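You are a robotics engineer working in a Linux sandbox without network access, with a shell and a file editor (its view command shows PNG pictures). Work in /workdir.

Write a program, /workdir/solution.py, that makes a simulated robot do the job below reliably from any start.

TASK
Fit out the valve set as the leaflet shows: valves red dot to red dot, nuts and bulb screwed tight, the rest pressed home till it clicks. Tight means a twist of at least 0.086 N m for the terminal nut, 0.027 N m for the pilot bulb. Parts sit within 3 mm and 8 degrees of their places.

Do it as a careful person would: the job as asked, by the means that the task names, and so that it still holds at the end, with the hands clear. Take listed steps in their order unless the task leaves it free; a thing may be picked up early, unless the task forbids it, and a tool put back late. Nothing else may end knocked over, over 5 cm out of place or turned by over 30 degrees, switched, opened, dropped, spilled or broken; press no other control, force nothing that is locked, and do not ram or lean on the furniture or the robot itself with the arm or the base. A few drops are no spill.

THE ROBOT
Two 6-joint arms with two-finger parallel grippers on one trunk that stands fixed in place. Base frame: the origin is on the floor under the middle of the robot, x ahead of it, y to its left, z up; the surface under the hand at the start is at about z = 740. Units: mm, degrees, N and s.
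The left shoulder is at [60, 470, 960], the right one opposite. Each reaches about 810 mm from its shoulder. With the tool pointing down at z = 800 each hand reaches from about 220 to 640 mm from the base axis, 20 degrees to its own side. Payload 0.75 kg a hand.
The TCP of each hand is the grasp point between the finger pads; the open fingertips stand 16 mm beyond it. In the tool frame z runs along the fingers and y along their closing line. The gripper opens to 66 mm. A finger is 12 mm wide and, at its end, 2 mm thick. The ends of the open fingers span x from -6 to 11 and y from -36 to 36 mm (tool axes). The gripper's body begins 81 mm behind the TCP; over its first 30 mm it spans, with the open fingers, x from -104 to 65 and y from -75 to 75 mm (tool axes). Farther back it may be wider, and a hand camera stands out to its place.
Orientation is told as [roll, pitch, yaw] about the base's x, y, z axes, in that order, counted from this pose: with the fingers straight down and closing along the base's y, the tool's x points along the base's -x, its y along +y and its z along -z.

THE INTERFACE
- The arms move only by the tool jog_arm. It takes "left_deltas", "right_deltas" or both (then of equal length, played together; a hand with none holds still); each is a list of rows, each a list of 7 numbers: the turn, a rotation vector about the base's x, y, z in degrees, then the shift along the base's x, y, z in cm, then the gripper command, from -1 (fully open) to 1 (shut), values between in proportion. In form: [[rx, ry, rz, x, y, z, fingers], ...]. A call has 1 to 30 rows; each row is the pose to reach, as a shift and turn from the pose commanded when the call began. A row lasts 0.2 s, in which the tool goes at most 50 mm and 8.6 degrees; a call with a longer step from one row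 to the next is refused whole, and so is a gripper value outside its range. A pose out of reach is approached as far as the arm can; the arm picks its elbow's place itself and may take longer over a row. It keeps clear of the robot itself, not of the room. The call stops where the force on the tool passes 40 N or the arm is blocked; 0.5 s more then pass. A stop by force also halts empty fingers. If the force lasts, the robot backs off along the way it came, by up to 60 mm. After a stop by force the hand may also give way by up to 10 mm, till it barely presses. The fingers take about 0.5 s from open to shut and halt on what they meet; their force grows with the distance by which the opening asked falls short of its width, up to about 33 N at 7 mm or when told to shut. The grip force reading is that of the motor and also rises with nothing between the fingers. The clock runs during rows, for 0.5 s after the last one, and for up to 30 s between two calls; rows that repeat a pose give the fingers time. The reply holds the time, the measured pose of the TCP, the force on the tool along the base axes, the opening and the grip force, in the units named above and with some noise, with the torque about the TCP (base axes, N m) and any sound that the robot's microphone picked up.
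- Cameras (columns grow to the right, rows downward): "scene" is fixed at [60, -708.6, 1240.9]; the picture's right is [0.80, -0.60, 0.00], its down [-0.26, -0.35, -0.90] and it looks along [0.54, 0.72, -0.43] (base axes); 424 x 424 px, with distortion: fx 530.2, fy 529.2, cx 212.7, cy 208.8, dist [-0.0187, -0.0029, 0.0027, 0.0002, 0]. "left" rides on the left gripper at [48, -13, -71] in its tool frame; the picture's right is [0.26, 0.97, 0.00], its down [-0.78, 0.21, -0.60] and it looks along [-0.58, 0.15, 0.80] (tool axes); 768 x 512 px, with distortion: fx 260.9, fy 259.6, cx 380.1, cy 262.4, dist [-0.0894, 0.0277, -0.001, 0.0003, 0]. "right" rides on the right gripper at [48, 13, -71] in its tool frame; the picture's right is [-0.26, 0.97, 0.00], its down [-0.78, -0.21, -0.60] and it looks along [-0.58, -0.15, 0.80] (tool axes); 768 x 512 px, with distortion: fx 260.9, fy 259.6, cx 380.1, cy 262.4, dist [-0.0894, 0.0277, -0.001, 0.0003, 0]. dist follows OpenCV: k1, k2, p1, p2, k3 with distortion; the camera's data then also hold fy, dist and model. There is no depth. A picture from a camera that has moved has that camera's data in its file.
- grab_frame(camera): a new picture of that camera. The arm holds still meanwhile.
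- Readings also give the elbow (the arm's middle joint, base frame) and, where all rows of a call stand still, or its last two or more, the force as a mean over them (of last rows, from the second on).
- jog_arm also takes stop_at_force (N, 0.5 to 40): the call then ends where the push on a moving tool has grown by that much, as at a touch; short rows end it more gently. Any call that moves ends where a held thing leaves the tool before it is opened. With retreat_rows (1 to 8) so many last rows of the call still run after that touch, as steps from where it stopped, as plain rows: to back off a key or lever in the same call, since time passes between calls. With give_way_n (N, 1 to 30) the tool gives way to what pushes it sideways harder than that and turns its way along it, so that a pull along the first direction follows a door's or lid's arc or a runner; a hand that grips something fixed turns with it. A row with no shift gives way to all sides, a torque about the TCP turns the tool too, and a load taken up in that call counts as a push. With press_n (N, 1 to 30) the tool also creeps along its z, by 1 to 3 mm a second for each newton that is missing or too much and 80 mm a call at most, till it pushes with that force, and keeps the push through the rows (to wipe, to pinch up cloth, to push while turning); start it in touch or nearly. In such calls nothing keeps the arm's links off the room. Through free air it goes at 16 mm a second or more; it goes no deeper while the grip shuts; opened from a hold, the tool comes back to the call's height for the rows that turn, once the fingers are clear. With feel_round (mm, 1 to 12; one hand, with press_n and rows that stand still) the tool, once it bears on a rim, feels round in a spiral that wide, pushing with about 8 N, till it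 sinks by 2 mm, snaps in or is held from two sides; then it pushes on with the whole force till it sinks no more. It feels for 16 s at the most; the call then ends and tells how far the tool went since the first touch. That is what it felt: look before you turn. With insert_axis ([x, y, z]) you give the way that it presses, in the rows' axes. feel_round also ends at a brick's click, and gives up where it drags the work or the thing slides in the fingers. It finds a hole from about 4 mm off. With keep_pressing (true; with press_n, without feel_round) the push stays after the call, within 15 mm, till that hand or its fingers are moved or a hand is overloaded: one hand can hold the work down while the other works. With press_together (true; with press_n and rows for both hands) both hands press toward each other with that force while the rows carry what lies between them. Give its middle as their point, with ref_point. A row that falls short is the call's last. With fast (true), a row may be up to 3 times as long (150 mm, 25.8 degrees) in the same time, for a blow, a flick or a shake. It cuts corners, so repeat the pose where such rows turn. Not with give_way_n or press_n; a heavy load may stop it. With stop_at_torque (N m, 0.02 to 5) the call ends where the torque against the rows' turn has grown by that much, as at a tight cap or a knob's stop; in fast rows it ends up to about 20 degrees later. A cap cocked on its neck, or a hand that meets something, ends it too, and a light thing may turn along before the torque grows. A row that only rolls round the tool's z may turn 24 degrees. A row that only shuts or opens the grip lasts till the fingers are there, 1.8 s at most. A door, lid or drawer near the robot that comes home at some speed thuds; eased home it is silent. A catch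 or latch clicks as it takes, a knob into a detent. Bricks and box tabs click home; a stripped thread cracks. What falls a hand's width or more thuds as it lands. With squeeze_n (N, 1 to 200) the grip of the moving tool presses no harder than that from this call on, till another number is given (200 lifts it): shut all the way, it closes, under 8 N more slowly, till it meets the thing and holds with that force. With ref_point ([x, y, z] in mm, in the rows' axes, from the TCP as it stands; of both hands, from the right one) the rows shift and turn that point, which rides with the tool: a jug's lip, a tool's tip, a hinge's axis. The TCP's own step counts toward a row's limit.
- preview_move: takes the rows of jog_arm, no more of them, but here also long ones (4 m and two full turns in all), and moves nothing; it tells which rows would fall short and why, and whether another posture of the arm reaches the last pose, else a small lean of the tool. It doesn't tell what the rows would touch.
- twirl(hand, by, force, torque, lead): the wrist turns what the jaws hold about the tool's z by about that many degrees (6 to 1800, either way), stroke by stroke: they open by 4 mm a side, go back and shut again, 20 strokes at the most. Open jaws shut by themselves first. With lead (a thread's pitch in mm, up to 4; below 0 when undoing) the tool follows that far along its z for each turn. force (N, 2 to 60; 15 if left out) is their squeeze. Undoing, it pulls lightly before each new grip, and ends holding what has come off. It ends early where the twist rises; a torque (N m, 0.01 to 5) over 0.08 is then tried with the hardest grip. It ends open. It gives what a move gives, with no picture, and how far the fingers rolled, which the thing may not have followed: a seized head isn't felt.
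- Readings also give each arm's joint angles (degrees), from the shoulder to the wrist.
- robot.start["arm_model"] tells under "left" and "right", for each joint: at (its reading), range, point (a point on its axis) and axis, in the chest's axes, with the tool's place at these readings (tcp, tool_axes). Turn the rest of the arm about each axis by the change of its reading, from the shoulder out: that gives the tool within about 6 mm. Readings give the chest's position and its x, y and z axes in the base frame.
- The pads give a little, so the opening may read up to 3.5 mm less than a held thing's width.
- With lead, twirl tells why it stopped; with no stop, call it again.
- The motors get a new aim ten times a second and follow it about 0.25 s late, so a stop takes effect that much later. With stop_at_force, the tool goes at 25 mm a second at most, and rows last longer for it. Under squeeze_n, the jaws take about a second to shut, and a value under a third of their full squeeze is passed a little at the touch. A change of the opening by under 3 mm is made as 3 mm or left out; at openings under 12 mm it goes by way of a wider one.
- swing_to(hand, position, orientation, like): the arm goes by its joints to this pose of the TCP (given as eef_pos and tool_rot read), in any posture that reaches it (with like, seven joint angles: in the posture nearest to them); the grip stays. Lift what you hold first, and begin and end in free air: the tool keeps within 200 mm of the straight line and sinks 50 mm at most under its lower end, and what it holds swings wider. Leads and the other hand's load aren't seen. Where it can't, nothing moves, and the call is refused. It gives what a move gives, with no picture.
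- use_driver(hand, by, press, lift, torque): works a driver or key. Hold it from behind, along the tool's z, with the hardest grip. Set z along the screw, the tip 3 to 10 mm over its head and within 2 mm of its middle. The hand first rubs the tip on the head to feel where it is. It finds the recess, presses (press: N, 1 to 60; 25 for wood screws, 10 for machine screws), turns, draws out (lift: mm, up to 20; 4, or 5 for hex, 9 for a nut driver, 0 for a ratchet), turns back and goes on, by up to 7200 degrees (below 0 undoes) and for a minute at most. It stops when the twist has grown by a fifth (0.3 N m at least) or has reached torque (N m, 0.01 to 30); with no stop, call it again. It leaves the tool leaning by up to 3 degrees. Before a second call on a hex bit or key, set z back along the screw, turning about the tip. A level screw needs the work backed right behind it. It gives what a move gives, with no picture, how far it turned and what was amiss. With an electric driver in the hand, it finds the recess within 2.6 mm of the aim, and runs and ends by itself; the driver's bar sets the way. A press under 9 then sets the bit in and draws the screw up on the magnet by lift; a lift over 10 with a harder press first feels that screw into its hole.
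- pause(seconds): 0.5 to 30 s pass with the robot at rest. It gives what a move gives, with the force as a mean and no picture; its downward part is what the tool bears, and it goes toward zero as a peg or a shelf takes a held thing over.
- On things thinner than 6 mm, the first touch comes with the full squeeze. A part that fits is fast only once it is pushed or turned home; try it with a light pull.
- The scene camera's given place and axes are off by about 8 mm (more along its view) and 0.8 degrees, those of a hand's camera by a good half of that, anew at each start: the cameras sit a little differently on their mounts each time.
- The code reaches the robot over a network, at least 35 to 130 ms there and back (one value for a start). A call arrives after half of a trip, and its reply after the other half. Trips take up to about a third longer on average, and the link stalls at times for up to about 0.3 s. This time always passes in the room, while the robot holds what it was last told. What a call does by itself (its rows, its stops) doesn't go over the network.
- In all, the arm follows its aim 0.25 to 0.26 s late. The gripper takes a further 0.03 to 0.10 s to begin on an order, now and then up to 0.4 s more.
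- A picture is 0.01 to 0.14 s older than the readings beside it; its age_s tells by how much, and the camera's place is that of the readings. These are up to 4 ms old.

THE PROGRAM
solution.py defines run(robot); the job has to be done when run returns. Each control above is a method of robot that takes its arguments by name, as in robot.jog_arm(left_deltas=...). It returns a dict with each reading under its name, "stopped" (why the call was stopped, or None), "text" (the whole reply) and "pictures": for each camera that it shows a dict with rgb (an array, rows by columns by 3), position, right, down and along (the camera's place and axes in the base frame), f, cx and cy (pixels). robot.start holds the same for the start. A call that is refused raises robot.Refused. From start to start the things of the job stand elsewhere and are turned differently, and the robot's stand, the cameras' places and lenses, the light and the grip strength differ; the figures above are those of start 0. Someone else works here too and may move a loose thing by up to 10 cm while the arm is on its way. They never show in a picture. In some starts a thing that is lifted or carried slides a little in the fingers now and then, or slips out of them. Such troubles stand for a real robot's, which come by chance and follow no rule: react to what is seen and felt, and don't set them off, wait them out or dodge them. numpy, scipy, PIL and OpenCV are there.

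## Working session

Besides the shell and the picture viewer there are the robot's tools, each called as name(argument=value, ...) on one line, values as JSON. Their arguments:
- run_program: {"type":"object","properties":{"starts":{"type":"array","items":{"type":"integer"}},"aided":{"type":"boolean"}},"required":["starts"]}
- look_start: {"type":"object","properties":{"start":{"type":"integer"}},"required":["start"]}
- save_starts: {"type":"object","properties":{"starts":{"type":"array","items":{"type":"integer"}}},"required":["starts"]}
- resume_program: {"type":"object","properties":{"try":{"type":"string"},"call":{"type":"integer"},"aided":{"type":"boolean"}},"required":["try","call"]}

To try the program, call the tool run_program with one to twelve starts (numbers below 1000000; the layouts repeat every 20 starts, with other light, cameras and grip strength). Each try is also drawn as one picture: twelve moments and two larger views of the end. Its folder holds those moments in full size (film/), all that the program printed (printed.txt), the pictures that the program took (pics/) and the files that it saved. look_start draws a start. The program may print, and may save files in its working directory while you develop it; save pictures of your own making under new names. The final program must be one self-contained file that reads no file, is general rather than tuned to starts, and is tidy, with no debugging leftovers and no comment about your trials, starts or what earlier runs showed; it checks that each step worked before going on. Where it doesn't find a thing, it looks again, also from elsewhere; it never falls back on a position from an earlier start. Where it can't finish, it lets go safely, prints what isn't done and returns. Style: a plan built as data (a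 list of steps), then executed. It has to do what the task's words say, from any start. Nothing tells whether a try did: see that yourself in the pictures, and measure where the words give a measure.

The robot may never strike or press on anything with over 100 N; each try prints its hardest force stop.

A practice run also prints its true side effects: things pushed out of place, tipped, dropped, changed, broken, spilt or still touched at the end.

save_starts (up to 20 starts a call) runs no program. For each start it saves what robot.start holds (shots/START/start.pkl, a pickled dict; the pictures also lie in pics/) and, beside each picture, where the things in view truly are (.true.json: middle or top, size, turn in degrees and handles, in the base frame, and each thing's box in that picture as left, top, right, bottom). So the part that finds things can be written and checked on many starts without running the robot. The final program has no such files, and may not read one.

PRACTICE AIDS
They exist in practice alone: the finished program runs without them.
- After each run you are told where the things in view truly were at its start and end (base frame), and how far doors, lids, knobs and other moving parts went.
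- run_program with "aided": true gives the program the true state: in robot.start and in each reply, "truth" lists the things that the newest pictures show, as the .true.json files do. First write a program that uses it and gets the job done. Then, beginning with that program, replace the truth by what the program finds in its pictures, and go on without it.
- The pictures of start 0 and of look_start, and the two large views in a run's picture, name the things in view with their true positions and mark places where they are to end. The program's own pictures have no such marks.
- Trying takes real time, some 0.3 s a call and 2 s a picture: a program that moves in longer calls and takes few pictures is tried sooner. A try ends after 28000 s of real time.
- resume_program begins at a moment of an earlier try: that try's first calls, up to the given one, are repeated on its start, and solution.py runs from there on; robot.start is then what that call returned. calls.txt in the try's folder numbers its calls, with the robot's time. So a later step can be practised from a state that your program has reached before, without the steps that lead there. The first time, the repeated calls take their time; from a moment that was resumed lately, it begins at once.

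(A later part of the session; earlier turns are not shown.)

```bash
cd /workdir; cat src/50_world.py src/60_planner.py src/70_hands.py src/90_plan.py
```

```text
# ----------------------------------------------------------------------------------------
# Where things truly are. One Kalman filter holds the arms' reading errors and the places
# of the case, the board and the rack; each part rides on one of these or on a hand.
# ----------------------------------------------------------------------------------------
ARM_DOUBT = np.r_[0.5, 0.5, 0.5, 1.5, 1.5, 3.5, [3.0] * 3, [1.0] * 3, [0.3] * 3, [0.3] * 3, [0.12] * 3]
LOCAL = slice(15, 21)


@dataclass(eq=False)
class Thing:
    name: str
    shape: Shape
    parent: object = None
    at: np.ndarray = field(default_factory=pose)
    kind: object = None
    doubt: np.ndarray = None


def sweep(picture, camera, shape, at, radius, yaws, pitch=1.4, keep=6):
    """Slides and turns a shape over the table in a view from straight above; the likeliest poses."""
    middle, size = at[:3, 3], norm(shape.solids[:, :3].max(0) - shape.solids[:, :3].min(0)) / 2 + 40
    count = 2 * int((radius + size + 30) / pitch)
    view = pose(camera[:3, 3], np.diag([1.0, -1.0, -1.0]))
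    focus = (camera[2, 3] - middle[2]) / pitch
    centre = count / 2 - carry(inverse(view), middle)[:2] / pitch
    rays = np.dstack([(np.indices((count, count)).T - centre) / focus, np.ones((count, count))]).astype('f4')
    pixels = picture.project(rays @ (view[:3, :3].T @ camera[:3, :3]).astype('f4'))
    top = Picture(dict(rgb=picture.sample(pixels).astype('u1'), f=focus, cx=centre[0], cy=centre[1],
                       position=view[:3, 3], right=view[:3, 0], down=view[:3, 1], along=view[:3, 2]))
    maps = top.edge_maps() * picture.shows(pixels, 8)[::2, ::2]
    steps = np.arange(-radius, radius + 1, 2.2 * pitch, dtype='f4')
    found = []
    for yaw in yaws:
        turned = pose(middle, rz(yaw) @ at[:3, :3])
        outline = Outline(top, shape, inverse(view) @ turned, [], -UP, spacing=5.0)
        use = np.arange(0, outline.count, outline.count // 200 + 1)
        scale = focus / 2 / carry(outline.at, outline.points[use])[:, 2:]
        x, y = (np.clip(outline.pixels[use, k, None] / 2 + 0.25 + sign * scale * steps, 0, count // 2 - 1).astype(int)
                for k, sign in ((0, 1), (1, -1)))
        plane = np.round(np.arctan2(*outline.normal[use].T[::-1]) / np.pi * 8).astype(int) % 8
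        merit = np.zeros((len(steps), len(steps)), 'f4')
        for k, weight in enumerate(outline.weight[use] / outline.weight[use].sum()):
            merit += weight * maps[plane[k]][y[k]][:, x[k]]
        peaks = np.argwhere(merit == cv2.dilate(merit, np.ones((5, 5), 'u1')))
        for row, column in peaks[np.argsort(-merit[tuple(peaks.T)])[:keep]]:
            found.append((merit[row, column], shifted(turned, (steps[column], steps[row], 0))))
    return [at for _, at in sorted(found, key=lambda pair: -pair[0])[:keep]]


class World:
    def __init__(self, robot, stands, parts):
        self.robot, self.stands, self.parts = robot, stands, parts
        self.arms = {side: Arm(robot, side) for side in ('left', 'right')}
        self.slots, self.last_look, doubts = {}, {}, []
        for owner in [*self.arms.values(), *stands.values()]:
            doubt = ARM_DOUBT if isinstance(owner, Arm) else [100, 100, 0.5, 30]
            self.slots[owner] = np.arange(len(doubts), len(doubts) + len(doubt))
            doubts += list(doubt)
        self.state, self.variance = np.zeros(len(doubts)), np.diag(np.square(doubts))
        self.mount_fits = {arm: [] for arm in self.arms.values()}

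    def tool(self, arm, q=None, state=None):
        """The tool's true pose at the joint readings q."""
        errors = (self.state if state is None else state)[self.slots[arm]]
        q = arm.joints if q is None else q
        return twisted(shifted(arm.forward(q + errors[:6]), errors[6:9]), errors[9:15] + errors[LOCAL])

    def joints(self, arm, tool, near=None):
        """The joint readings at which the tool truly has this pose."""
        errors = self.state[self.slots[arm]]
        plain = shifted(tool, -errors[6:9]) @ inverse(twisted(pose(), errors[9:15] + errors[LOCAL]))
        return arm.solve(plain, arm.joints if near is None else near) - errors[:6]

    def camera(self, arm, state=None):
        return self.tool(arm, state=state) @ arm.mount

    def pose(self, thing, state=None):
        if isinstance(thing, Arm):
            return self.tool(thing, state=state)
        if thing in self.slots:
            x, y, z, yaw = (self.state if state is None else state)[self.slots[thing]]
            return pose(thing.at[:3, 3] + (x, y, z), rz(yaw) @ thing.at[:3, :3])
        return thing.at if thing.parent is None else self.pose(thing.parent, state) @ thing.at

    def attach(self, part, parent, at=None):
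        """Lets a part, at that pose in the base frame, ride on another parent."""
        at = self.pose(part) if at is None else at
        part.parent, part.at = parent, at if parent is None else inverse(self.pose(parent)) @ at

    def laden(self, stand, without=None):
        riders = [(part.shape, part.at) for part in self.parts.values() if part.parent is stand and part is not without]
        return Shape.joined([(stand.shape, pose())] + riders)

    def others(self, arm, *left_out):
        """All that may hide or lie behind something, in the frame of the arm's camera."""
        into = inverse(self.camera(arm))
        things = [*self.stands.values(), *self.parts.values()]
        return [(jaws_shape(round(arm.width, 1)), inverse(arm.mount))] + [
            (thing.shape, into @ self.pose(thing)) for thing in things
            if thing not in left_out and thing.parent not in left_out]

    def look(self, arm):
        picture = Picture(self.robot.grab_frame(camera=arm.side)['pictures'][arm.side])
        arm.settle_reading(picture.told @ inverse(arm.told_mount))
        local = self.slots[arm][LOCAL]
        kept = 0.93 * np.exp(-norm(arm.joints - self.last_look.get(arm, arm.joints)) / 30)
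        self.state[local] *= kept
        self.variance[local] *= kept
        self.variance[:, local] *= kept
        self.variance[local, local] += (1 - kept ** 2) * ARM_DOUBT[LOCAL] ** 2
        self.last_look[arm] = arm.joints
        return picture

    def calibrate(self, arm, picture):
        """Finds from the fingers' edges how the camera sits on its mount; tells whether it is sure."""
        prior, jaws, up = inverse(arm.told_mount), jaws_shape(round(arm.width, 1)), picture.told[2, :3]
        spread = adjoint(arm.told_mount) @ np.diag([3.5, 3.5, 6, 0.4, 0.4, 0.4])
        fits = self.mount_fits[arm]
        sure = any(fit.support > 0.7 for fit in fits)
        start = inverse(arm.mount) if sure else locate(picture, jaws, prior, spread, [], up, 2500, len(fits)).at
        fit = refine(picture, jaws, start, prior, spread, [], up)
        fits.append(Fit(fit.at, fit.information, fit.support, fit.count, fit.score))
        best = max(fits, key=lambda f: f.support)
        use = [f for f in fits if f.support > best.support - 0.15 and norm(twist_between(best.at, f.at)) < 2]
        weights = [f.information + np.linalg.inv(spread @ spread.T) for f in use]
        pull = sum(weight @ twist_between(best.at, f.at) for weight, f in zip(weights, use))
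        arm.mount = inverse(twisted(best.at, np.linalg.solve(sum(weights), pull)))
        return best.support > 0.7

    def _expect(self, arm, stand, state):
        """The stand's pose in the camera, and how its twist depends on the state."""
        seen = lambda s: inverse(self.camera(arm, s)) @ self.pose(stand, s)
        at, slope = seen(state), np.zeros((6, len(state)))
        for k in np.r_[self.slots[arm], self.slots[stand]]:
            slope[:, k] = twist_between(at, seen(state + 0.01 * (np.arange(len(state)) == k))) * 100
        return at, slope

    def _learn(self, arm, stand, fit):
        noise = np.linalg.inv(fit.information + 1e-4 * np.eye(6)) + np.diag([0.08] * 3 + [0.04] * 3) ** 2
        state = self.state
        for _ in range(3):
            at, slope = self._expect(arm, stand, state)
            gain = self.variance @ slope.T @ np.linalg.inv(slope @ self.variance @ slope.T + noise)
            step = self.state + gain @ (twist_between(at, fit.at) + slope @ (state - self.state)) - state
            state = state + step
            if abs(step).max() < 0.5:
                break
        self.state, self.variance = state, self.variance - gain @ slope @ self.variance
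        self.variance = (self.variance + self.variance.T) / 2

    def track(self, arm, picture, stand, without=None):
        """Fits a stand near where it is thought to be and learns from it; tells whether it was there."""
        at, slope = self._expect(arm, stand, self.state)
        spread = np.linalg.cholesky(2 * slope @ self.variance @ slope.T + np.diag([0.5] * 3 + [0.25] * 3) ** 2)
        shape, others = self.laden(stand, without), self.others(arm, stand)
        if without is not None and without.parent is stand:
            others.append((without.shape, at @ without.at))
        fit = locate(picture, shape, at, spread, others, self.camera(arm)[2, :3])
        note('track', picture, stand.name, fit, twist_between(at, fit.at))
        if fit.support < 0.38 or fit.count < 50:
            return False
        self._learn(arm, stand, fit)
        return True

    def find(self, arm, picture, stand, radius, yaws):
        """Searches a picture widely for a stand, forgetting where it was; tells whether it was found."""
        camera, shape = self.camera(arm), self.laden(stand)
        others, fits = [(jaws_shape(round(arm.width, 1)), inverse(arm.mount))], []
        for at in sweep(picture, camera, shape, self.pose(stand), radius, yaws):
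            at = inverse(camera) @ at
            spread = np.diag([3.5, 3.5, 0, 1.8, 1.8, 2.2])
            spread[:3, 2] = 9 * unit(inverse(at)[:3, 3])
            fit = locate(picture, shape, at, spread, others, camera[2, :3])
            fits.append(refine(picture, shape, fit.at, fit.at, spread, others, camera[2, :3]))
            if fits[-1].support > 0.55:
                break
        fit = max(fits, key=lambda f: f.support * (f.count >= 80))
        note('find', picture, stand.name, fit, [round(f.support, 2) for f in fits])
        if fit.support < 0.4 or fit.count < 80:
            return False
        at, slots = camera @ fit.at, self.slots[stand]
        stand.at = pose((*at[:2, 3], TABLE), rz(heading(at[:, 0])))
        slots = slots[[0, 1, 3]]
        self.state[slots], self.variance[slots], self.variance[:, slots] = 0, 0, 0
        self.variance[slots, slots] = 50 ** 2
        self._learn(arm, stand, fit)
        return True
# ----------------------------------------------------------------------------------------
# Choosing grasps and ways. Most sockets lie beyond the reach of an upright tool, so the
# hand takes each part at the lean that it will need when it sets the part down.
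# ----------------------------------------------------------------------------------------
STRAIGHT_WRIST = np.array([0, 0, 0, 0, 70, 0])
PAD, TIP = 3.0, 16.5                    # tool x of the pads' middle, tool z of the fingertips
ANY_TURN = tuple(range(0, 360, 15))


@dataclass(eq=False)
class Kind:
    """How a sort of part is held and fitted; heights count from the part's underside."""
    width: float                        # between the jaws
    tips: float                         # height of the fingertips
    bite: float                         # from the fingertips up to the gripped point
    entry: float                        # height over its seat at which it first meets the case
    turns: tuple = ANY_TURN             # turns that leave the part looking the same
    closing: tuple = (0,)               # the jaws' closing line, as turns from the part's y
    room: float = 14.0                  # how much wider than the part the jaws open
    rolls: bool = False                 # whether it is round about the closing line
    middle: float = 0.0                 # height of its middle


@dataclass
class Grasp:
    cost: float
    arm: Arm
    pick: np.ndarray                    # the tool's pose in the frame of the part as it lies
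    place: np.ndarray                   # the tool's pose in the frame of the seat


def hold(kind, heading_, lean):
    """The tool's pose in a part's frame; a positive lean lowers the camera's side."""
    height = kind.middle if kind.rolls else kind.tips + kind.bite * np.cos(lean * RAD) + 5 * abs(np.sin(lean * RAD))
    return pose((0, 0, height), rz(heading_) @ ry(-lean) @ DOWN) @ pose((-PAD, 0, kind.bite - TIP))


@functools.lru_cache(maxsize=32)
def hand_points(sign, width):
    """Points all over the gripper, in the tool's frame."""
    points, along = [], np.linspace(0, 1, 16)[:, None] ** 1.4
    for side in (-1, 1):
        inner, back = finger_corners(side, width)
        ridges = np.array([a + along * (b - a) for a, b in (inner[[0, 4]], inner[[1, 2]], back[[1, 2]], back[[0, 4]])])
        points += [*ridges, *(ridges + np.roll(ridges, 1, 0)) / 2]
        points.append(list(itertools.product((16, 27), side * (width / 2 + np.array([8, 17, 27])), (-41, -50, -60))))
    for x, y, z in (((-30, -15, 0, 14, 28), np.linspace(-75, 75, 11), (-74, -100)),
                    ((44, 55, 66), -13 * sign + np.array([-11, 0, 11]), (-68, -80, -94)),
                    ((-104, -80, -55), (-26, 0, 26), (-92, -118, -145)),
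                    ((-35, 0, 35), (-35, 0, 35), (-125, -150, -175, -200))):
        points.append(list(itertools.product(x, y, z)))
    return np.concatenate(points)


class Planner:
    def __init__(self, world):
        self.world = world

    def obstacles(self, *left_out):
        things = [*self.world.stands.values(), *self.world.parts.values()]
        return Shape.joined([(thing.shape, self.world.pose(thing)) for thing in things
                             if thing not in left_out and not isinstance(thing.parent, Arm)], edges=False)

    @staticmethod
    def clearance(obstacles, points):
        return min([points[:, 2].min() - TABLE] + [obstacles.distance(points[k:k + 150], 12.0)
                                                   for k in range(0, len(points), 150)])

    def strain(self, arm, tool):
        """How awkward a pose is for an arm; infinite where it cannot work there."""
        if arm.stretch(tool) > 610:
            return np.inf
        q = self.world.joints(arm, tool, STRAIGHT_WRIST)
        stretch = arm.stretch(arm.forward(q))
        if stretch > 596 or abs(q[4]) < 9 or (q < JOINT_RANGE[0]).any() or (q > JOINT_RANGE[1] - 2).any():
            return np.inf
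        return (max(0, stretch - 572) / 14) ** 2 + (max(0, 30 - abs(q[4])) / 11) ** 2 + (q[3] / 110) ** 2 + (q[5] / 130) ** 2

    def crowding(self, arm, tool, width, obstacles, rises=(0, 14, 32)):
        points = carry(tool, hand_points(arm.sign, round(width)))
        gap = min(self.clearance(obstacles, points + rise * UP) for rise in rises)
        return np.inf if gap < 1.0 else (max(0, 6 - gap) / 2.2) ** 2

    def best_hold(self, arm, kind, at, holds, obstacles, bound):
        """The least (cost, hold) below bound among some holds on a part at this pose."""
        best = (bound, None)
        for strain, k in sorted((self.strain(arm, at @ h) + extra, k) for k, (extra, h) in enumerate(holds)):
            if strain >= best[0]:
                break
            cost = strain + self.crowding(arm, at @ holds[k][1], kind.width + kind.room, obstacles)
            if cost < best[0]:
                best = (cost, holds[k][1])
        return best

    def grasp(self, part, source, seat, arms=None, leans=range(-64, 65, 4), bound=60.0):
        """The easiest way for one hand to bring a part from source to seat, or None."""
        kind, obstacles, best = part.kind, self.obstacles(part), Grasp(bound, None, None, None)
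        price = lambda lean: (lean / 22) ** 2 + (0.6 if lean < 0 else 0)
        families = [(price(lean), [(0, hold(kind, closing + yaw, lean)) for yaw in kind.turns])
                    for lean in sorted(leans, key=price) for closing in kind.closing]
        if kind.rolls:
            families = [(0, [(cost / 2, h) for cost, holds in families for _, h in holds])]
        for (cost, holds), arm in itertools.product(families, arms or self.world.arms.values()):
            if cost >= best.cost:
                break
            if max(norm(at[:3, 3] - arm.shoulder) for at in (source, seat)) > 830:
                continue
            placing, place = self.best_hold(arm, kind, seat, holds, obstacles, best.cost - cost)
            if place is not None:
                picking, pick = self.best_hold(arm, kind, source, holds, obstacles, best.cost - cost - placing)
                if pick is not None:
                    best = Grasp(cost + placing + picking, arm, pick, place)
        return best if best.arm else None

    def by_way_of_table(self, part, source, seat, bound=60.0):
        """A free spot on the table from which another grasp gets the part to its seat: (grasp, spot) or None."""
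        obstacles, case = self.obstacles(part), self.world.pose(self.world.stands['case'])
        spots = [np.array([x, case[1, 3] + y, TABLE]) for y in (0, -50, 50) for x in (case[0, 3] - 175, 290)]
        ring = np.array([(55 * np.cos(a), 55 * np.sin(a), 10) for a in np.arange(24) * np.pi / 12] + [(0, 0, 10)])
        best = None
        for spot in [spot for spot in spots if obstacles.distance(spot + ring) > 5][:3]:
            for yaw in (0,) if part.kind.turns == ANY_TURN else (0, 45, -45):
                rest = pose(spot, rz(yaw) @ seat[:3, :3])
                onward = self.grasp(part, rest, seat, bound=bound)
                first = onward and self.grasp(part, source, rest, bound=bound - onward.cost)
                if first:
                    bound, best = first.cost + onward.cost - 0.5, (first, rest)
            if best:
                return best

    def raised(self, arm, tool, rise, near):
        """The joints for a pose lifted by rise, drawn in toward the shoulder if need be."""
        tool = shifted(tool, rise * UP)
        inward = unit((arm.shoulder - tool[:3, 3]) * [1, 1, 0])
        for _ in range(40):
            q = self.world.joints(arm, tool, near)
            if arm.stretch(arm.forward(q)) < 598:
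                break
            tool = shifted(tool, 2 * inward)
        return q

    def way(self, arm, q):
        """How far to rise here, and how far above the goal to arrive, for a clear swing between."""
        obstacles, here, there = self.obstacles(), self.world.tool(arm), self.world.tool(arm, q)
        points = hand_points(arm.sign, round(arm.width))[::2]
        if arm.held:
            points = np.r_[points, carry(arm.held.at, arm.held.shape.edges[::5, :3])]
        for level in min(here[2, 3], there[2, 3]) + np.arange(0, 281, 35):
            rises = [max(0, level - tool[2, 3]) for tool in (here, there)]
            a, b = self.raised(arm, here, rises[0], arm.joints), self.raised(arm, there, rises[1], q)
            steps = np.linspace(0, 1, 3 + int(abs(b - a).max() / 2.5))
            if all(self.clearance(obstacles, carry(self.world.tool(arm, a + (b - a) * s), points)) > 11 for s in steps):
                break
        return rises
# ----------------------------------------------------------------------------------------
# Moving and looking
# ----------------------------------------------------------------------------------------
def leaning(place, heading_, lean):
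    return pose(place, rz(heading_) @ ry(-lean) @ DOWN)


class Hands:
    def __init__(self, world):
        self.world, self.planner = world, Planner(world)

    def glide(self, arm, tool, step=14.0, **options):
        """A straight move to a true pose."""
        start = self.world.tool(arm)
        twist, path = twist_between(start, tool), [arm.joints]
        count = int(max(norm(twist[:3]) / step, norm(twist[3:]) / 5)) + 1
        for k in range(1, count + 1):
            path.append(self.planner.raised(arm, twisted(start, twist * k / count), 0, path[-1]))
        stopped = arm.trace(path[1:], **options)
        note('glide', 'err', (self.world.tool(arm) - tool)[:3, 3], 'rot', turn_of(self.world.tool(arm)[:3, :3] @ tool[:3, :3].T), 'q', arm.joints, 'e', arm.joints - arm.aim)
        return stopped

    def rise(self, arm, height):
        return self.glide(arm, shifted(self.world.tool(arm), height * UP), step=20.0)

    def settle(self, arm, tool, point, tolerance, tries=4):
        """Brings a point of the tool to where it is at that pose, sideways to within the tolerance."""
        for _ in range(tries):
            self.glide(arm, tool)
            miss = carry(self.world.tool(arm), point) - carry(tool, point)
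            if norm(miss[:2]) < tolerance and abs(miss[2]) < 3 * tolerance:
                break
        return miss

    def travel(self, arm, tool, above=22.0):
        """Goes to a pose by a clear way, arriving from above."""
        q = self.planner.raised(arm, tool, above, STRAIGHT_WRIST)
        here, there = self.planner.way(arm, q)
        if here > 1:
            self.rise(arm, here)
        arm.swing(self.planner.raised(arm, tool, above + there, q))
        if above + there > 1:
            self.glide(arm, tool)

    def stand_by(self, arm):
        home = leaning((330, 330 * arm.sign, 990), 0, 0)
        if norm((self.world.tool(arm) - home)[:3, 3]) > 60:
            self.travel(arm, home, 0)

    def look(self, arm, *stands, without=None):
        picture = self.world.look(arm)
        return picture, [self.world.track(arm, picture, stand, without) for stand in stands]

    def fit_part(self, arm, picture, part, spread, at=None):
        """Fits a part round a pose in the base frame; returns the fit and the pose found."""
        camera = self.world.camera(arm)
        prior = inverse(camera) @ (self.world.pose(part) if at is None else at)
        fit = locate(picture, part.shape, prior, spread, self.world.others(arm, part), camera[2, :3])
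        note('part', picture, part.name, fit, 'score', fit.score, twist_between(prior, fit.at))
        return fit, camera @ fit.at

    def fit_held(self, arm, picture):
        part = arm.held
        into = adjoint(inverse(part.at) @ pose((PAD, 0, TIP - 2)))
        fit, at = self.fit_part(arm, picture, part, into @ np.diag([0.8, 0.4, 0.8, 1, 3, 1]))
        self.world.attach(part, arm, at)
        return fit
# ----------------------------------------------------------------------------------------
# The job
# ----------------------------------------------------------------------------------------
RESISTOR = Kind(width=42.2, tips=2, bite=3.5, entry=6, turns=(0, 180), closing=(90,), room=10, rolls=True, middle=6)
BULB = Kind(width=16.8, tips=16.5, bite=5, entry=10, middle=20)
STRAP = Kind(width=12.5, tips=0.5, bite=6, entry=11.3, turns=(0, 180), middle=4)
NUT = Kind(width=18.7, tips=2.5, bite=4, entry=9.8, middle=5.5)
KNOB = Kind(width=20.7, tips=3.5, bite=4.5, entry=12, middle=8.5)
WHEEL = Kind(width=28.6, tips=7, bite=4, entry=19.6, middle=10)
CONDENSER = Kind(width=16.2, tips=22, bite=8, entry=11, turns=(0, 180), closing=(90,), middle=25)
COIL = Kind(width=13.3, tips=56, bite=8, entry=11.5, turns=(0, 180), closing=(90,), middle=40)
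VALVE = Kind(width=39.5, tips=55, bite=8, entry=12, turns=(0,), closing=ANY_TURN, room=12, middle=45)


@dataclass
class Step:
    name: str
    kind: Kind
    shape: Shape
    stand: str                          # what the part lies on at first
    store: tuple                        # its place there
    seat: tuple                         # its place on the case, the height counted from the panel
    fix: str                            # what makes it hold


PLAN = [
    Step('resistor', RESISTOR, resistor_shape(), 'board', (-25.8, 30.55, 8), (26, 2, 3.7), 'press'),
    Step('pilot bulb', BULB, bulb_shape(), 'board', (34, -19, 8), (124, 2, 2.7), 'screw'),
    Step('copper strap', STRAP, strap_shape(), 'board', (-26, -19, 16), (103, -60, 11.6), 'lay'),
    Step('left nut', NUT, nut_shape(), 'board', (-30, -100, 8), (80, -60, 13.1), 'screw'),
    Step('right nut', NUT, nut_shape(), 'board', (30, -100, 8), (126, -60, 13.1), 'screw'),
    Step('left knob', KNOB, knob_shape(), 'board', (-30, -59, 8), (-4, -60, 1.9), 'press'),
    Step('right knob', KNOB, knob_shape(), 'board', (30, -59, 8), (34, -60, 1.9), 'press'),
    Step('left wheel', WHEEL, wheel_shape(), 'board', (-30, 95, 8), (-115, -58, 1.9), 'press'),
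    Step('right wheel', WHEEL, wheel_shape(), 'board', (30, 95, 8), (-57, -58, 1.9), 'press'),
    Step('condenser', CONDENSER, condenser_shape(), 'board', (32.1, 31.1, 10), (78, 2, 2), 'press'),
    Step('green coil', COIL, coil_shape(GREEN), 'rack', (-33.15, -75, 8), (-74, 2, 1.5), 'press'),
    Step('yellow coil', COIL, coil_shape(YELLOW), 'rack', (-33.15, 0, 8), (-28, 2, 1.5), 'press'),
    Step('red coil', COIL, coil_shape(CRIMSON), 'rack', (-33.15, 75, 8), (-120, 2, 1.5), 'press'),
    Step('third valve', VALVE, valve_shape(MIRROR), 'rack', (25, -96, 8), (36, 60.3, 1), 'press'),
    Step('second valve', VALVE, valve_shape(MIRROR), 'rack', (25, -32, 8), (-36, 60.3, 1), 'press'),
    Step('blue valve', VALVE, valve_shape(BLUE), 'rack', (25, 32, 8), (108, 60.3, 1), 'press'),
    Step('first valve', VALVE, valve_shape(MIRROR), 'rack', (25, 96, 8), (-108, 60.3, 1), 'press'),
]

# Each stand: its shape, about where to look for it, and the hand that looks.
STANDS = [('rack', rack_shape(), (520, 240), 'left'),
          ('board', board_shape(), (520, -290), 'right'),
          ('case', case_shape(), (530, -10), 'right')]


def furnish(robot):
    stands = {name: Thing(name, shape, at=pose((*place, TABLE), rz(-90))) for name, shape, place, _ in STANDS}
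    parts = {step.name: Thing(step.name, step.shape, stands[step.stand], pose(step.store), step.kind) for step in PLAN}
    return World(robot, stands, parts)
```

```bash
cd /workdir; cat dev/debug.py dev/x4.py dev/x5.py dev/ov.py
```

```text
import time, pickle, os, sys
np.set_printoptions(precision=2,suppress=True,linewidth=220)
_LOG=open('log.txt','w',buffering=1) if os.path.basename(os.getcwd())!='workdir' else sys.stdout
_N=dict(call=0,ov=0,t=0.0); CALLS=[]
def _fmt(a):
    if isinstance(a,Fit): return 'sup %.2f n %d'%(a.support,a.count)
    if isinstance(a,(float,np.floating)): return '%.2f'%a
    if isinstance(a,Thing): return a.name
    return str(a)
def overlay(pic,fits,name):
    im=cv2.resize((((pic.rgb/255.)**.7)*255).astype('u1'),None,fx=2,fy=2,interpolation=cv2.INTER_CUBIC)
    for o in fits:
        if o.outline is None: continue
        px=pic.project(carry(o.at,o.outline.points))
        for p,t,n in zip(px,o.trust,o.outline.normal):
            a=((p+.5)*2-.5); d=n[::-1]*[-1,1]*1.2
            cv2.line(im,tuple(((a-d)*16).astype(int)),tuple(((a+d)*16).astype(int)),(0,255,0) if t>.15 else (255,0,255),1,cv2.LINE_AA,4)
    os.makedirs('ov',exist_ok=True); cv2.imwrite('ov/%s.jpg'%name,im[::-1,::-1,::-1],[cv2.IMWRITE_JPEG_QUALITY,88])
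def note(tag,*args):
    if args and isinstance(args[0],Picture):
        pic=args[0]; args=args[1:]; pic.fits=getattr(pic,'fits',[])+[a for a in args if isinstance(a,Fit)]
        pic.tag=getattr(pic,'tag','%04d'%_N['call']); overlay(pic,pic.fits,pic.tag)
    print('  [%d] %s'%(_N['call'],tag),*map(_fmt,args),file=_LOG)
class Spy:
    def __init__(s,robot): s._r=robot; s.start=robot.start; s.Refused=robot.Refused; s.last=robot.start
    def __getattr__(s,name):
        f=getattr(s._r,name)
        def call(**kw):
            try: r=f(**kw)
            except s.Refused as e:
                print('REFUSED',name,e,file=_LOG); raise
            _N['call']+=1
            if 'truth' in r: s.truth=r['truth']
            if 'time' in r:
                k=kw.get('hand') or ('left' if 'left_deltas' in kw else 'right'); s.last=r
                extra=[l for l in r['text'].split('\n') if l and not l.startswith(('left_','right_','time','chest','left joints','right joints','truth'))]
                opt={a:b for a,b in kw.items() if a not in('hand','left_deltas','right_deltas','position','orientation','like')}
                print('%d %s %s%s t%.1f'%(_N['call'],name[:5],k[0],len(kw.get(k+'_deltas',[])) or '',r['time']),r[k+'_eef_pos'],'F',r[k+'_ft_force'],'T',r[k+'_wrist_torque'],'w',r[k+'_grip_width'],r[k+'_grasp_force'],opt or '',r['stopped'] or '',extra or '',file=_LOG)
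            return r
        return call
def survey(H):
    W=H.world; L,R=W.arms['left'],W.arms['right']; S=W.stands
    for arm in (L,R): arm.swing(W.joints(arm,leaning((420,270*arm.sign,1000),0,5),STRAIGHT_WRIST))
    for arm,name in((L,'rack'),(R,'board')):
        p=W.look(arm); W.calibrate(arm,p); W.find(arm,p,S[name],130,np.arange(-45,46,4.5))
    R.swing(W.joints(R,leaning((400,-70,1000),10,10))); p=W.look(R); W.calibrate(R,p); W.find(R,p,S['case'],130,np.arange(-30,31,3.)); W.track(R,p,S['board'])
    at=lambda n,*v: carry(W.pose(S[n]),v)
    for arm,T,names in((R,leaning(at('case',60,-70,170),30,20),('case','board')),(R,leaning(at('board',0,-30,150),0,0),('board','case')),(L,leaning(at('case',-60,-70,170),-30,20),('case','rack')),(L,leaning(at('rack',0,-70,190),0,0),('rack','case'))):
        arm.swing(W.joints(arm,T)); p=W.look(arm); W.calibrate(arm,p)
        for n in names: W.track(arm,p,S[n])
def pick(H,part,g):
    W=H.world; arm=g.arm; kind=part.kind
    for other in W.arms.values():
        if other is not arm: H.stand_by(other)
    arm.fingers=1-(kind.width+kind.room)/33; arm.open(kind.width+kind.room)
    H.travel(arm,shifted(W.pose(part)@g.pick,(0,0,26)))
    stand=part.parent or W.stands['case']
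    pic,ok=H.look(arm,stand,without=part)
    fit,at=H.fit_part(arm,pic,part,np.diag([1.5,1.5,.3,.3,.3,2])); W.attach(part,part.parent,at)
    T=at@g.pick; P=(PAD,0,TIP)
    H.glide(arm,shifted(T,(0,0,8))); H.settle(arm,T,P,1.0,2)
    before=W.tool(arm); arm.open(0,squeeze_n=10 if part.kind is BULB else 200); note('closed',arm.width,'moved',twist_between(before,W.tool(arm)))
    W.attach(part,arm); arm.held=part
    off=carry(part.at,(0,0,kind.middle))[1]; part.at=shifted(part.at,(0,-off,0)); note('offcentre',off)
    H.rise(arm,28)
    pic,ok=H.look(arm,stand); H.fit_held(arm,pic)
def hover(H,part,g,seat):
    W=H.world; arm=g.arm; kind=part.kind
    rel=seat()@g.place@part.at; yaw=heading((inverse(seat())@rel)[:,0])
    if kind.rolls: aimed=lambda: seat()@pose((0,0,6))@pose(axes=(inverse(seat())@rel)[:3,:3]*0+g.place[:3,:3])@pose(-carry(part.at,(0,0,6)))
    else:
        if kind.turns!=ANY_TURN: yaw=min(kind.turns,key=lambda t:abs(wrap(t-yaw)))
        aimed=lambda: seat()@pose(axes=rz(yaw))@inverse(part.at)
    H.travel(arm,shifted(aimed(),(0,0,kind.entry+14)))
    pic,ok=H.look(arm,W.stands['case']); H.fit_held(arm,pic)
    H.glide(arm,shifted(aimed(),(0,0,kind.entry+6)))
    pic,ok=H.look(arm,W.stands['case']); H.fit_held(arm,pic)
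    H.settle(arm,shifted(aimed(),(0,0,kind.entry+2)),part.at[:3,3],.8,2)
    return aimed
def state(H,part,seat):
    a=inverse(seat())@H.world.pose(part); arm=part.parent
    note('STATE',a[:3,3],'tilt',a[:2,2]/RAD,'F',arm.force,'w',arm.width)
    return a[2,3]
def push(H,arm,part,T,F):
    W=H.world; now=carry(W.tool(arm),part.at[:3,3]); T=shifted(T,((now-carry(T,part.at[:3,3]))[2]-.5)*UP)
    q=W.joints(arm,T); aim=q-arm.lag(q,np.sign(W.joints(arm,shifted(T,-UP))-q)*[0,1,0,0,0,0])+arm.yielding(q,carry(arm.forward(q),carry(part.at,(0,0,part.kind.middle))),(0,0,-F))
    a0=arm.aim; return arm.send([a0+(aim-a0)*k/2 for k in(1,2,2)])
def release(H,arm,part,parent,at):
    W=H.world; H.glide(arm,W.tool(arm)) if 0 else None
    a0=arm.aim; aim=arm.joints-arm.lag(arm.joints,0); arm.send([a0+(aim-a0)*k/2 for k in(1,2)])
    arm.open(part.kind.width+part.kind.room); arm.held=None; W.attach(part,parent,at)
    H.rise(arm,30)
    pic,ok=H.look(arm,W.stands['case'],without=part); fit,at=H.fit_part(arm,pic,part,np.diag([.7,.7,3,2,2,2]))
def fit(H,st):
    W=H.world; part=W.parts[st.name]; case=W.stands['case']; seat=lambda: W.pose(case)@pose(np.add(st.seat,(0,0,PANEL)))
    note('=====',st.name)
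    g=H.planner.grasp(part,W.pose(part),seat())
    if g is None or g.cost>6:
        v=H.planner.by_way_of_table(part,W.pose(part),seat(),bound=g.cost-2 if g else 60)
        if v:
            g,rest=v; note('via table',g.arm.side,g.cost); pick(H,part,g); aimed=hover(H,part,g,lambda:rest) if 0 else None
            arm=g.arm; T=rest@g.place; yaw=heading((T@part.at)[:,0]); rest=pose(rest[:3,3],rz(yaw)); T=rest@inverse(part.at)
            H.travel(arm,shifted(T,(0,0,12))); H.settle(arm,shifted(T,(0,0,3)),part.at[:3,3],1,2); H.glide(arm,shifted(T,(0,0,-1.5))); state(H,part,lambda:rest)
            at=W.pose(part); release(H,arm,part,None,pose((*at[:2,3],TABLE),rz(heading(at[:,0]))))
            g=H.planner.grasp(part,W.pose(part),seat())
    arm=g.arm; note('grasp',arm.side,g.cost,np.degrees(np.arcsin(-g.place[2,0])))
    pick(H,part,g); aimed=hover(H,part,g,seat); kind=part.kind
    h=state(H,part,seat)
    for z in list(np.arange(kind.entry-3,1,-4))+[-1]:
        H.glide(arm,shifted(aimed(),(0,0,z))); h=state(H,part,seat)
        if h>z+2.5: break
    if st.fix=='press':
        for F in (4,8,12,16,20,24,28,32):
            arm.sounds=''; s=push(H,arm,part,aimed(),F); h=state(H,part,seat)
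            if s or 'snap' in arm.sounds: break
    pic,ok=H.look(arm,case); H.fit_held(arm,pic); state(H,part,seat)
    release(H,arm,part,case,seat())
ONLY=None
def run(robot):
    H=Hands(furnish(robot)); survey(H)
    for st in PLAN:
        if st.fix!='screw' and (ONLY is None or st.name in ONLY): fit(H,st)
def top_press(H,arm,part,T,top,gap):
    W=H.world; lean=np.degrees(np.arcsin(-T[2,0])); P=np.array([PAD+4.9*np.clip(lean/8,-1,1),0,TIP])
    T=shifted(T,top-carry(T,P)); arm.open(gap)
    H.glide(arm,shifted(T,(0,0,6))); H.glide(arm,shifted(T,(0,0,2))); H.glide(arm,shifted(T,(0,0,-2)))
    for F in(8,16,24,28,32,36,40,46):
        now=carry(W.tool(arm),P); note('top',now-top,arm.force); q=W.joints(arm,shifted(T,((now-top)[2]-.5)*UP))
        aim=q-arm.lag(q,np.array([0,1,0,0,0,0]))+arm.yielding(q,carry(arm.forward(q),P),(0,0,-F)); a0=arm.aim; arm.sounds=''
        if arm.send([a0+(aim-a0)*k/2 for k in(1,2,2)]) or 'snap' in arm.sounds: break
    note('top',carry(W.tool(arm),P)-top,arm.force)
    H.rise(arm,30); pic,ok=H.look(arm,W.stands['case'],without=part); H.fit_part(arm,pic,part,np.diag([.7,.7,3,2,2,2]))
def screw(H,st,n,squeeze,torque,half):
    W=H.world; part=W.parts[st.name]; case=W.stands['case']; seat=lambda: W.pose(case)@pose(np.add(st.seat,(0,0,PANEL))); kind=part.kind
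    note('=====',st.name); arm=W.arms['right']
    g=Grasp(0,arm,hold(kind,90,0),hold(kind,(90 if kind is BULB else 0)+half,0)); pick(H,part,g)
    if kind is BULB:
        L=W.arms['left']; H.travel(arm,leaning((380,-40,900),40,0),0); H.travel(L,leaning((380,20,890),-90,45),0); W.look(L); H.travel(L,leaning((330,330,990),0,0),0)
    aimed=hover(H,part,g,seat); h=state(H,part,seat)
    for z in list(np.arange(kind.entry-3,-8,-3)):
        H.glide(arm,shifted(aimed(),(0,0,z))); h=state(H,part,seat)
        if h>z+2: break
    pic,ok=H.look(arm,case); H.fit_held(arm,pic); h=state(H,part,seat)
    base=aimed(); rel=part.at
    def aim_at(angle,z,F):
        S=seat(); T=pose(S[:3,3])@pose((0,0,z),rz(-angle))@pose(-S[:3,3])@base; q=W.joints(arm,T)
        return q-arm.lag(q,np.array([0,1,0,0,0,0]))+arm.yielding(q,arm.forward(q)[:3,3],(0,0,-F))
    for k in range(n):
        arm.fingers=1; arm.send([arm.aim],squeeze_n=squeeze)
        s=arm.send([aim_at(a,h,3) for a in np.linspace(0,2*half,14)]+[aim_at(2*half,h,3)],stop_at_torque=torque)
        note('stroke',k,'tz',arm.torque[2],'e6',(arm.joints-arm.aim)[5],'q6',arm.joints[5],s); state(H,part,seat)
        at=W.pose(part); arm.open(kind.width+7); arm.held=None; W.attach(part,case,shifted(seat(),(0,0,h)))
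        a=2*half if not s else -heading((inverse(base)@W.tool(arm))[:,0])*-1
        arm.send([aim_at(a,h,0) for a in np.linspace(a,0,14)]+[aim_at(0,h,0)])
        if k%2==1 or s:
            pic,ok=H.look(arm,case,without=part); f,at=H.fit_part(arm,pic,part,np.diag([.3,.3,2,1,1,.1])); h=(inverse(seat())@at)[2,3]; note('HEIGHT',h)
        part.parent=arm; part.at=rel; arm.held=part
        if s and k>1: break
    arm.held=None; W.attach(part,case,shifted(seat(),(0,0,h))); H.rise(arm,40)
def run(robot):
    H=Hands(furnish(robot)); survey(H); W=H.world; R=W.arms['right']
    fit(H,PLAN[0]); part=W.parts['resistor']; top_press(H,R,part,W.tool(R),carry(W.pose(part),(-1,0,14)),20)
    screw(H,PLAN[1],20,10,.05,45)
    fit(H,PLAN[2]); screw(H,PLAN[3],30,20,.12,40)
import sys,cv2,numpy as np,glob,os
# ov.py run tag... [crop=x,y,w,h] [cols=n] [raw] ; crops in 768x512 px of the flipped picture
run=sys.argv[1]; tags=[a for a in sys.argv[2:] if '=' not in a]; o=dict(a.split('=') for a in sys.argv[2:] if '=' in a)
x,y,w,h=map(int,o.get('crop','234,130,300,300').split(',')); cols=int(o.get('cols',3)); sc=float(o.get('s',1.6)); ims=[]
calls=[l.split() for l in open('/workdir/runs/%s/calls.txt'%run) if l[0].isdigit()]
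for t in tags:
    if t.endswith('r'):
        k=sum(1 for c in calls if c[-1]=='grab_frame' and int(c[0])<=int(t[:-1])); f=sorted(g for g in glob.glob('/workdir/runs/%s/pics/*.png'%run) if not os.path.basename(g).startswith('000'))[k-1]
        im=cv2.imread(f)[::-1,::-1]; im=(((im/255.)**.7)*255).astype('u1')[y:y+h,x:x+w]
    else: im=cv2.imread('/workdir/runs/%s/ov/%04d.jpg'%(run,int(t)))[2*y:2*(y+h),2*x:2*(x+w)]
    im=cv2.resize(im,(int(w*sc),int(h*sc)),interpolation=cv2.INTER_CUBIC if sc>=2 or t.endswith('r') else cv2.INTER_AREA); cv2.putText(im,t,(3,14),0,.5,(0,255,255)); ims.append(im)
while len(ims)%cols: ims.append(ims[0]*0)
cv2.imwrite('/workdir/v.png',np.vstack([np.hstack(ims[k:k+cols]) for k in range(0,len(ims),cols)]))
```

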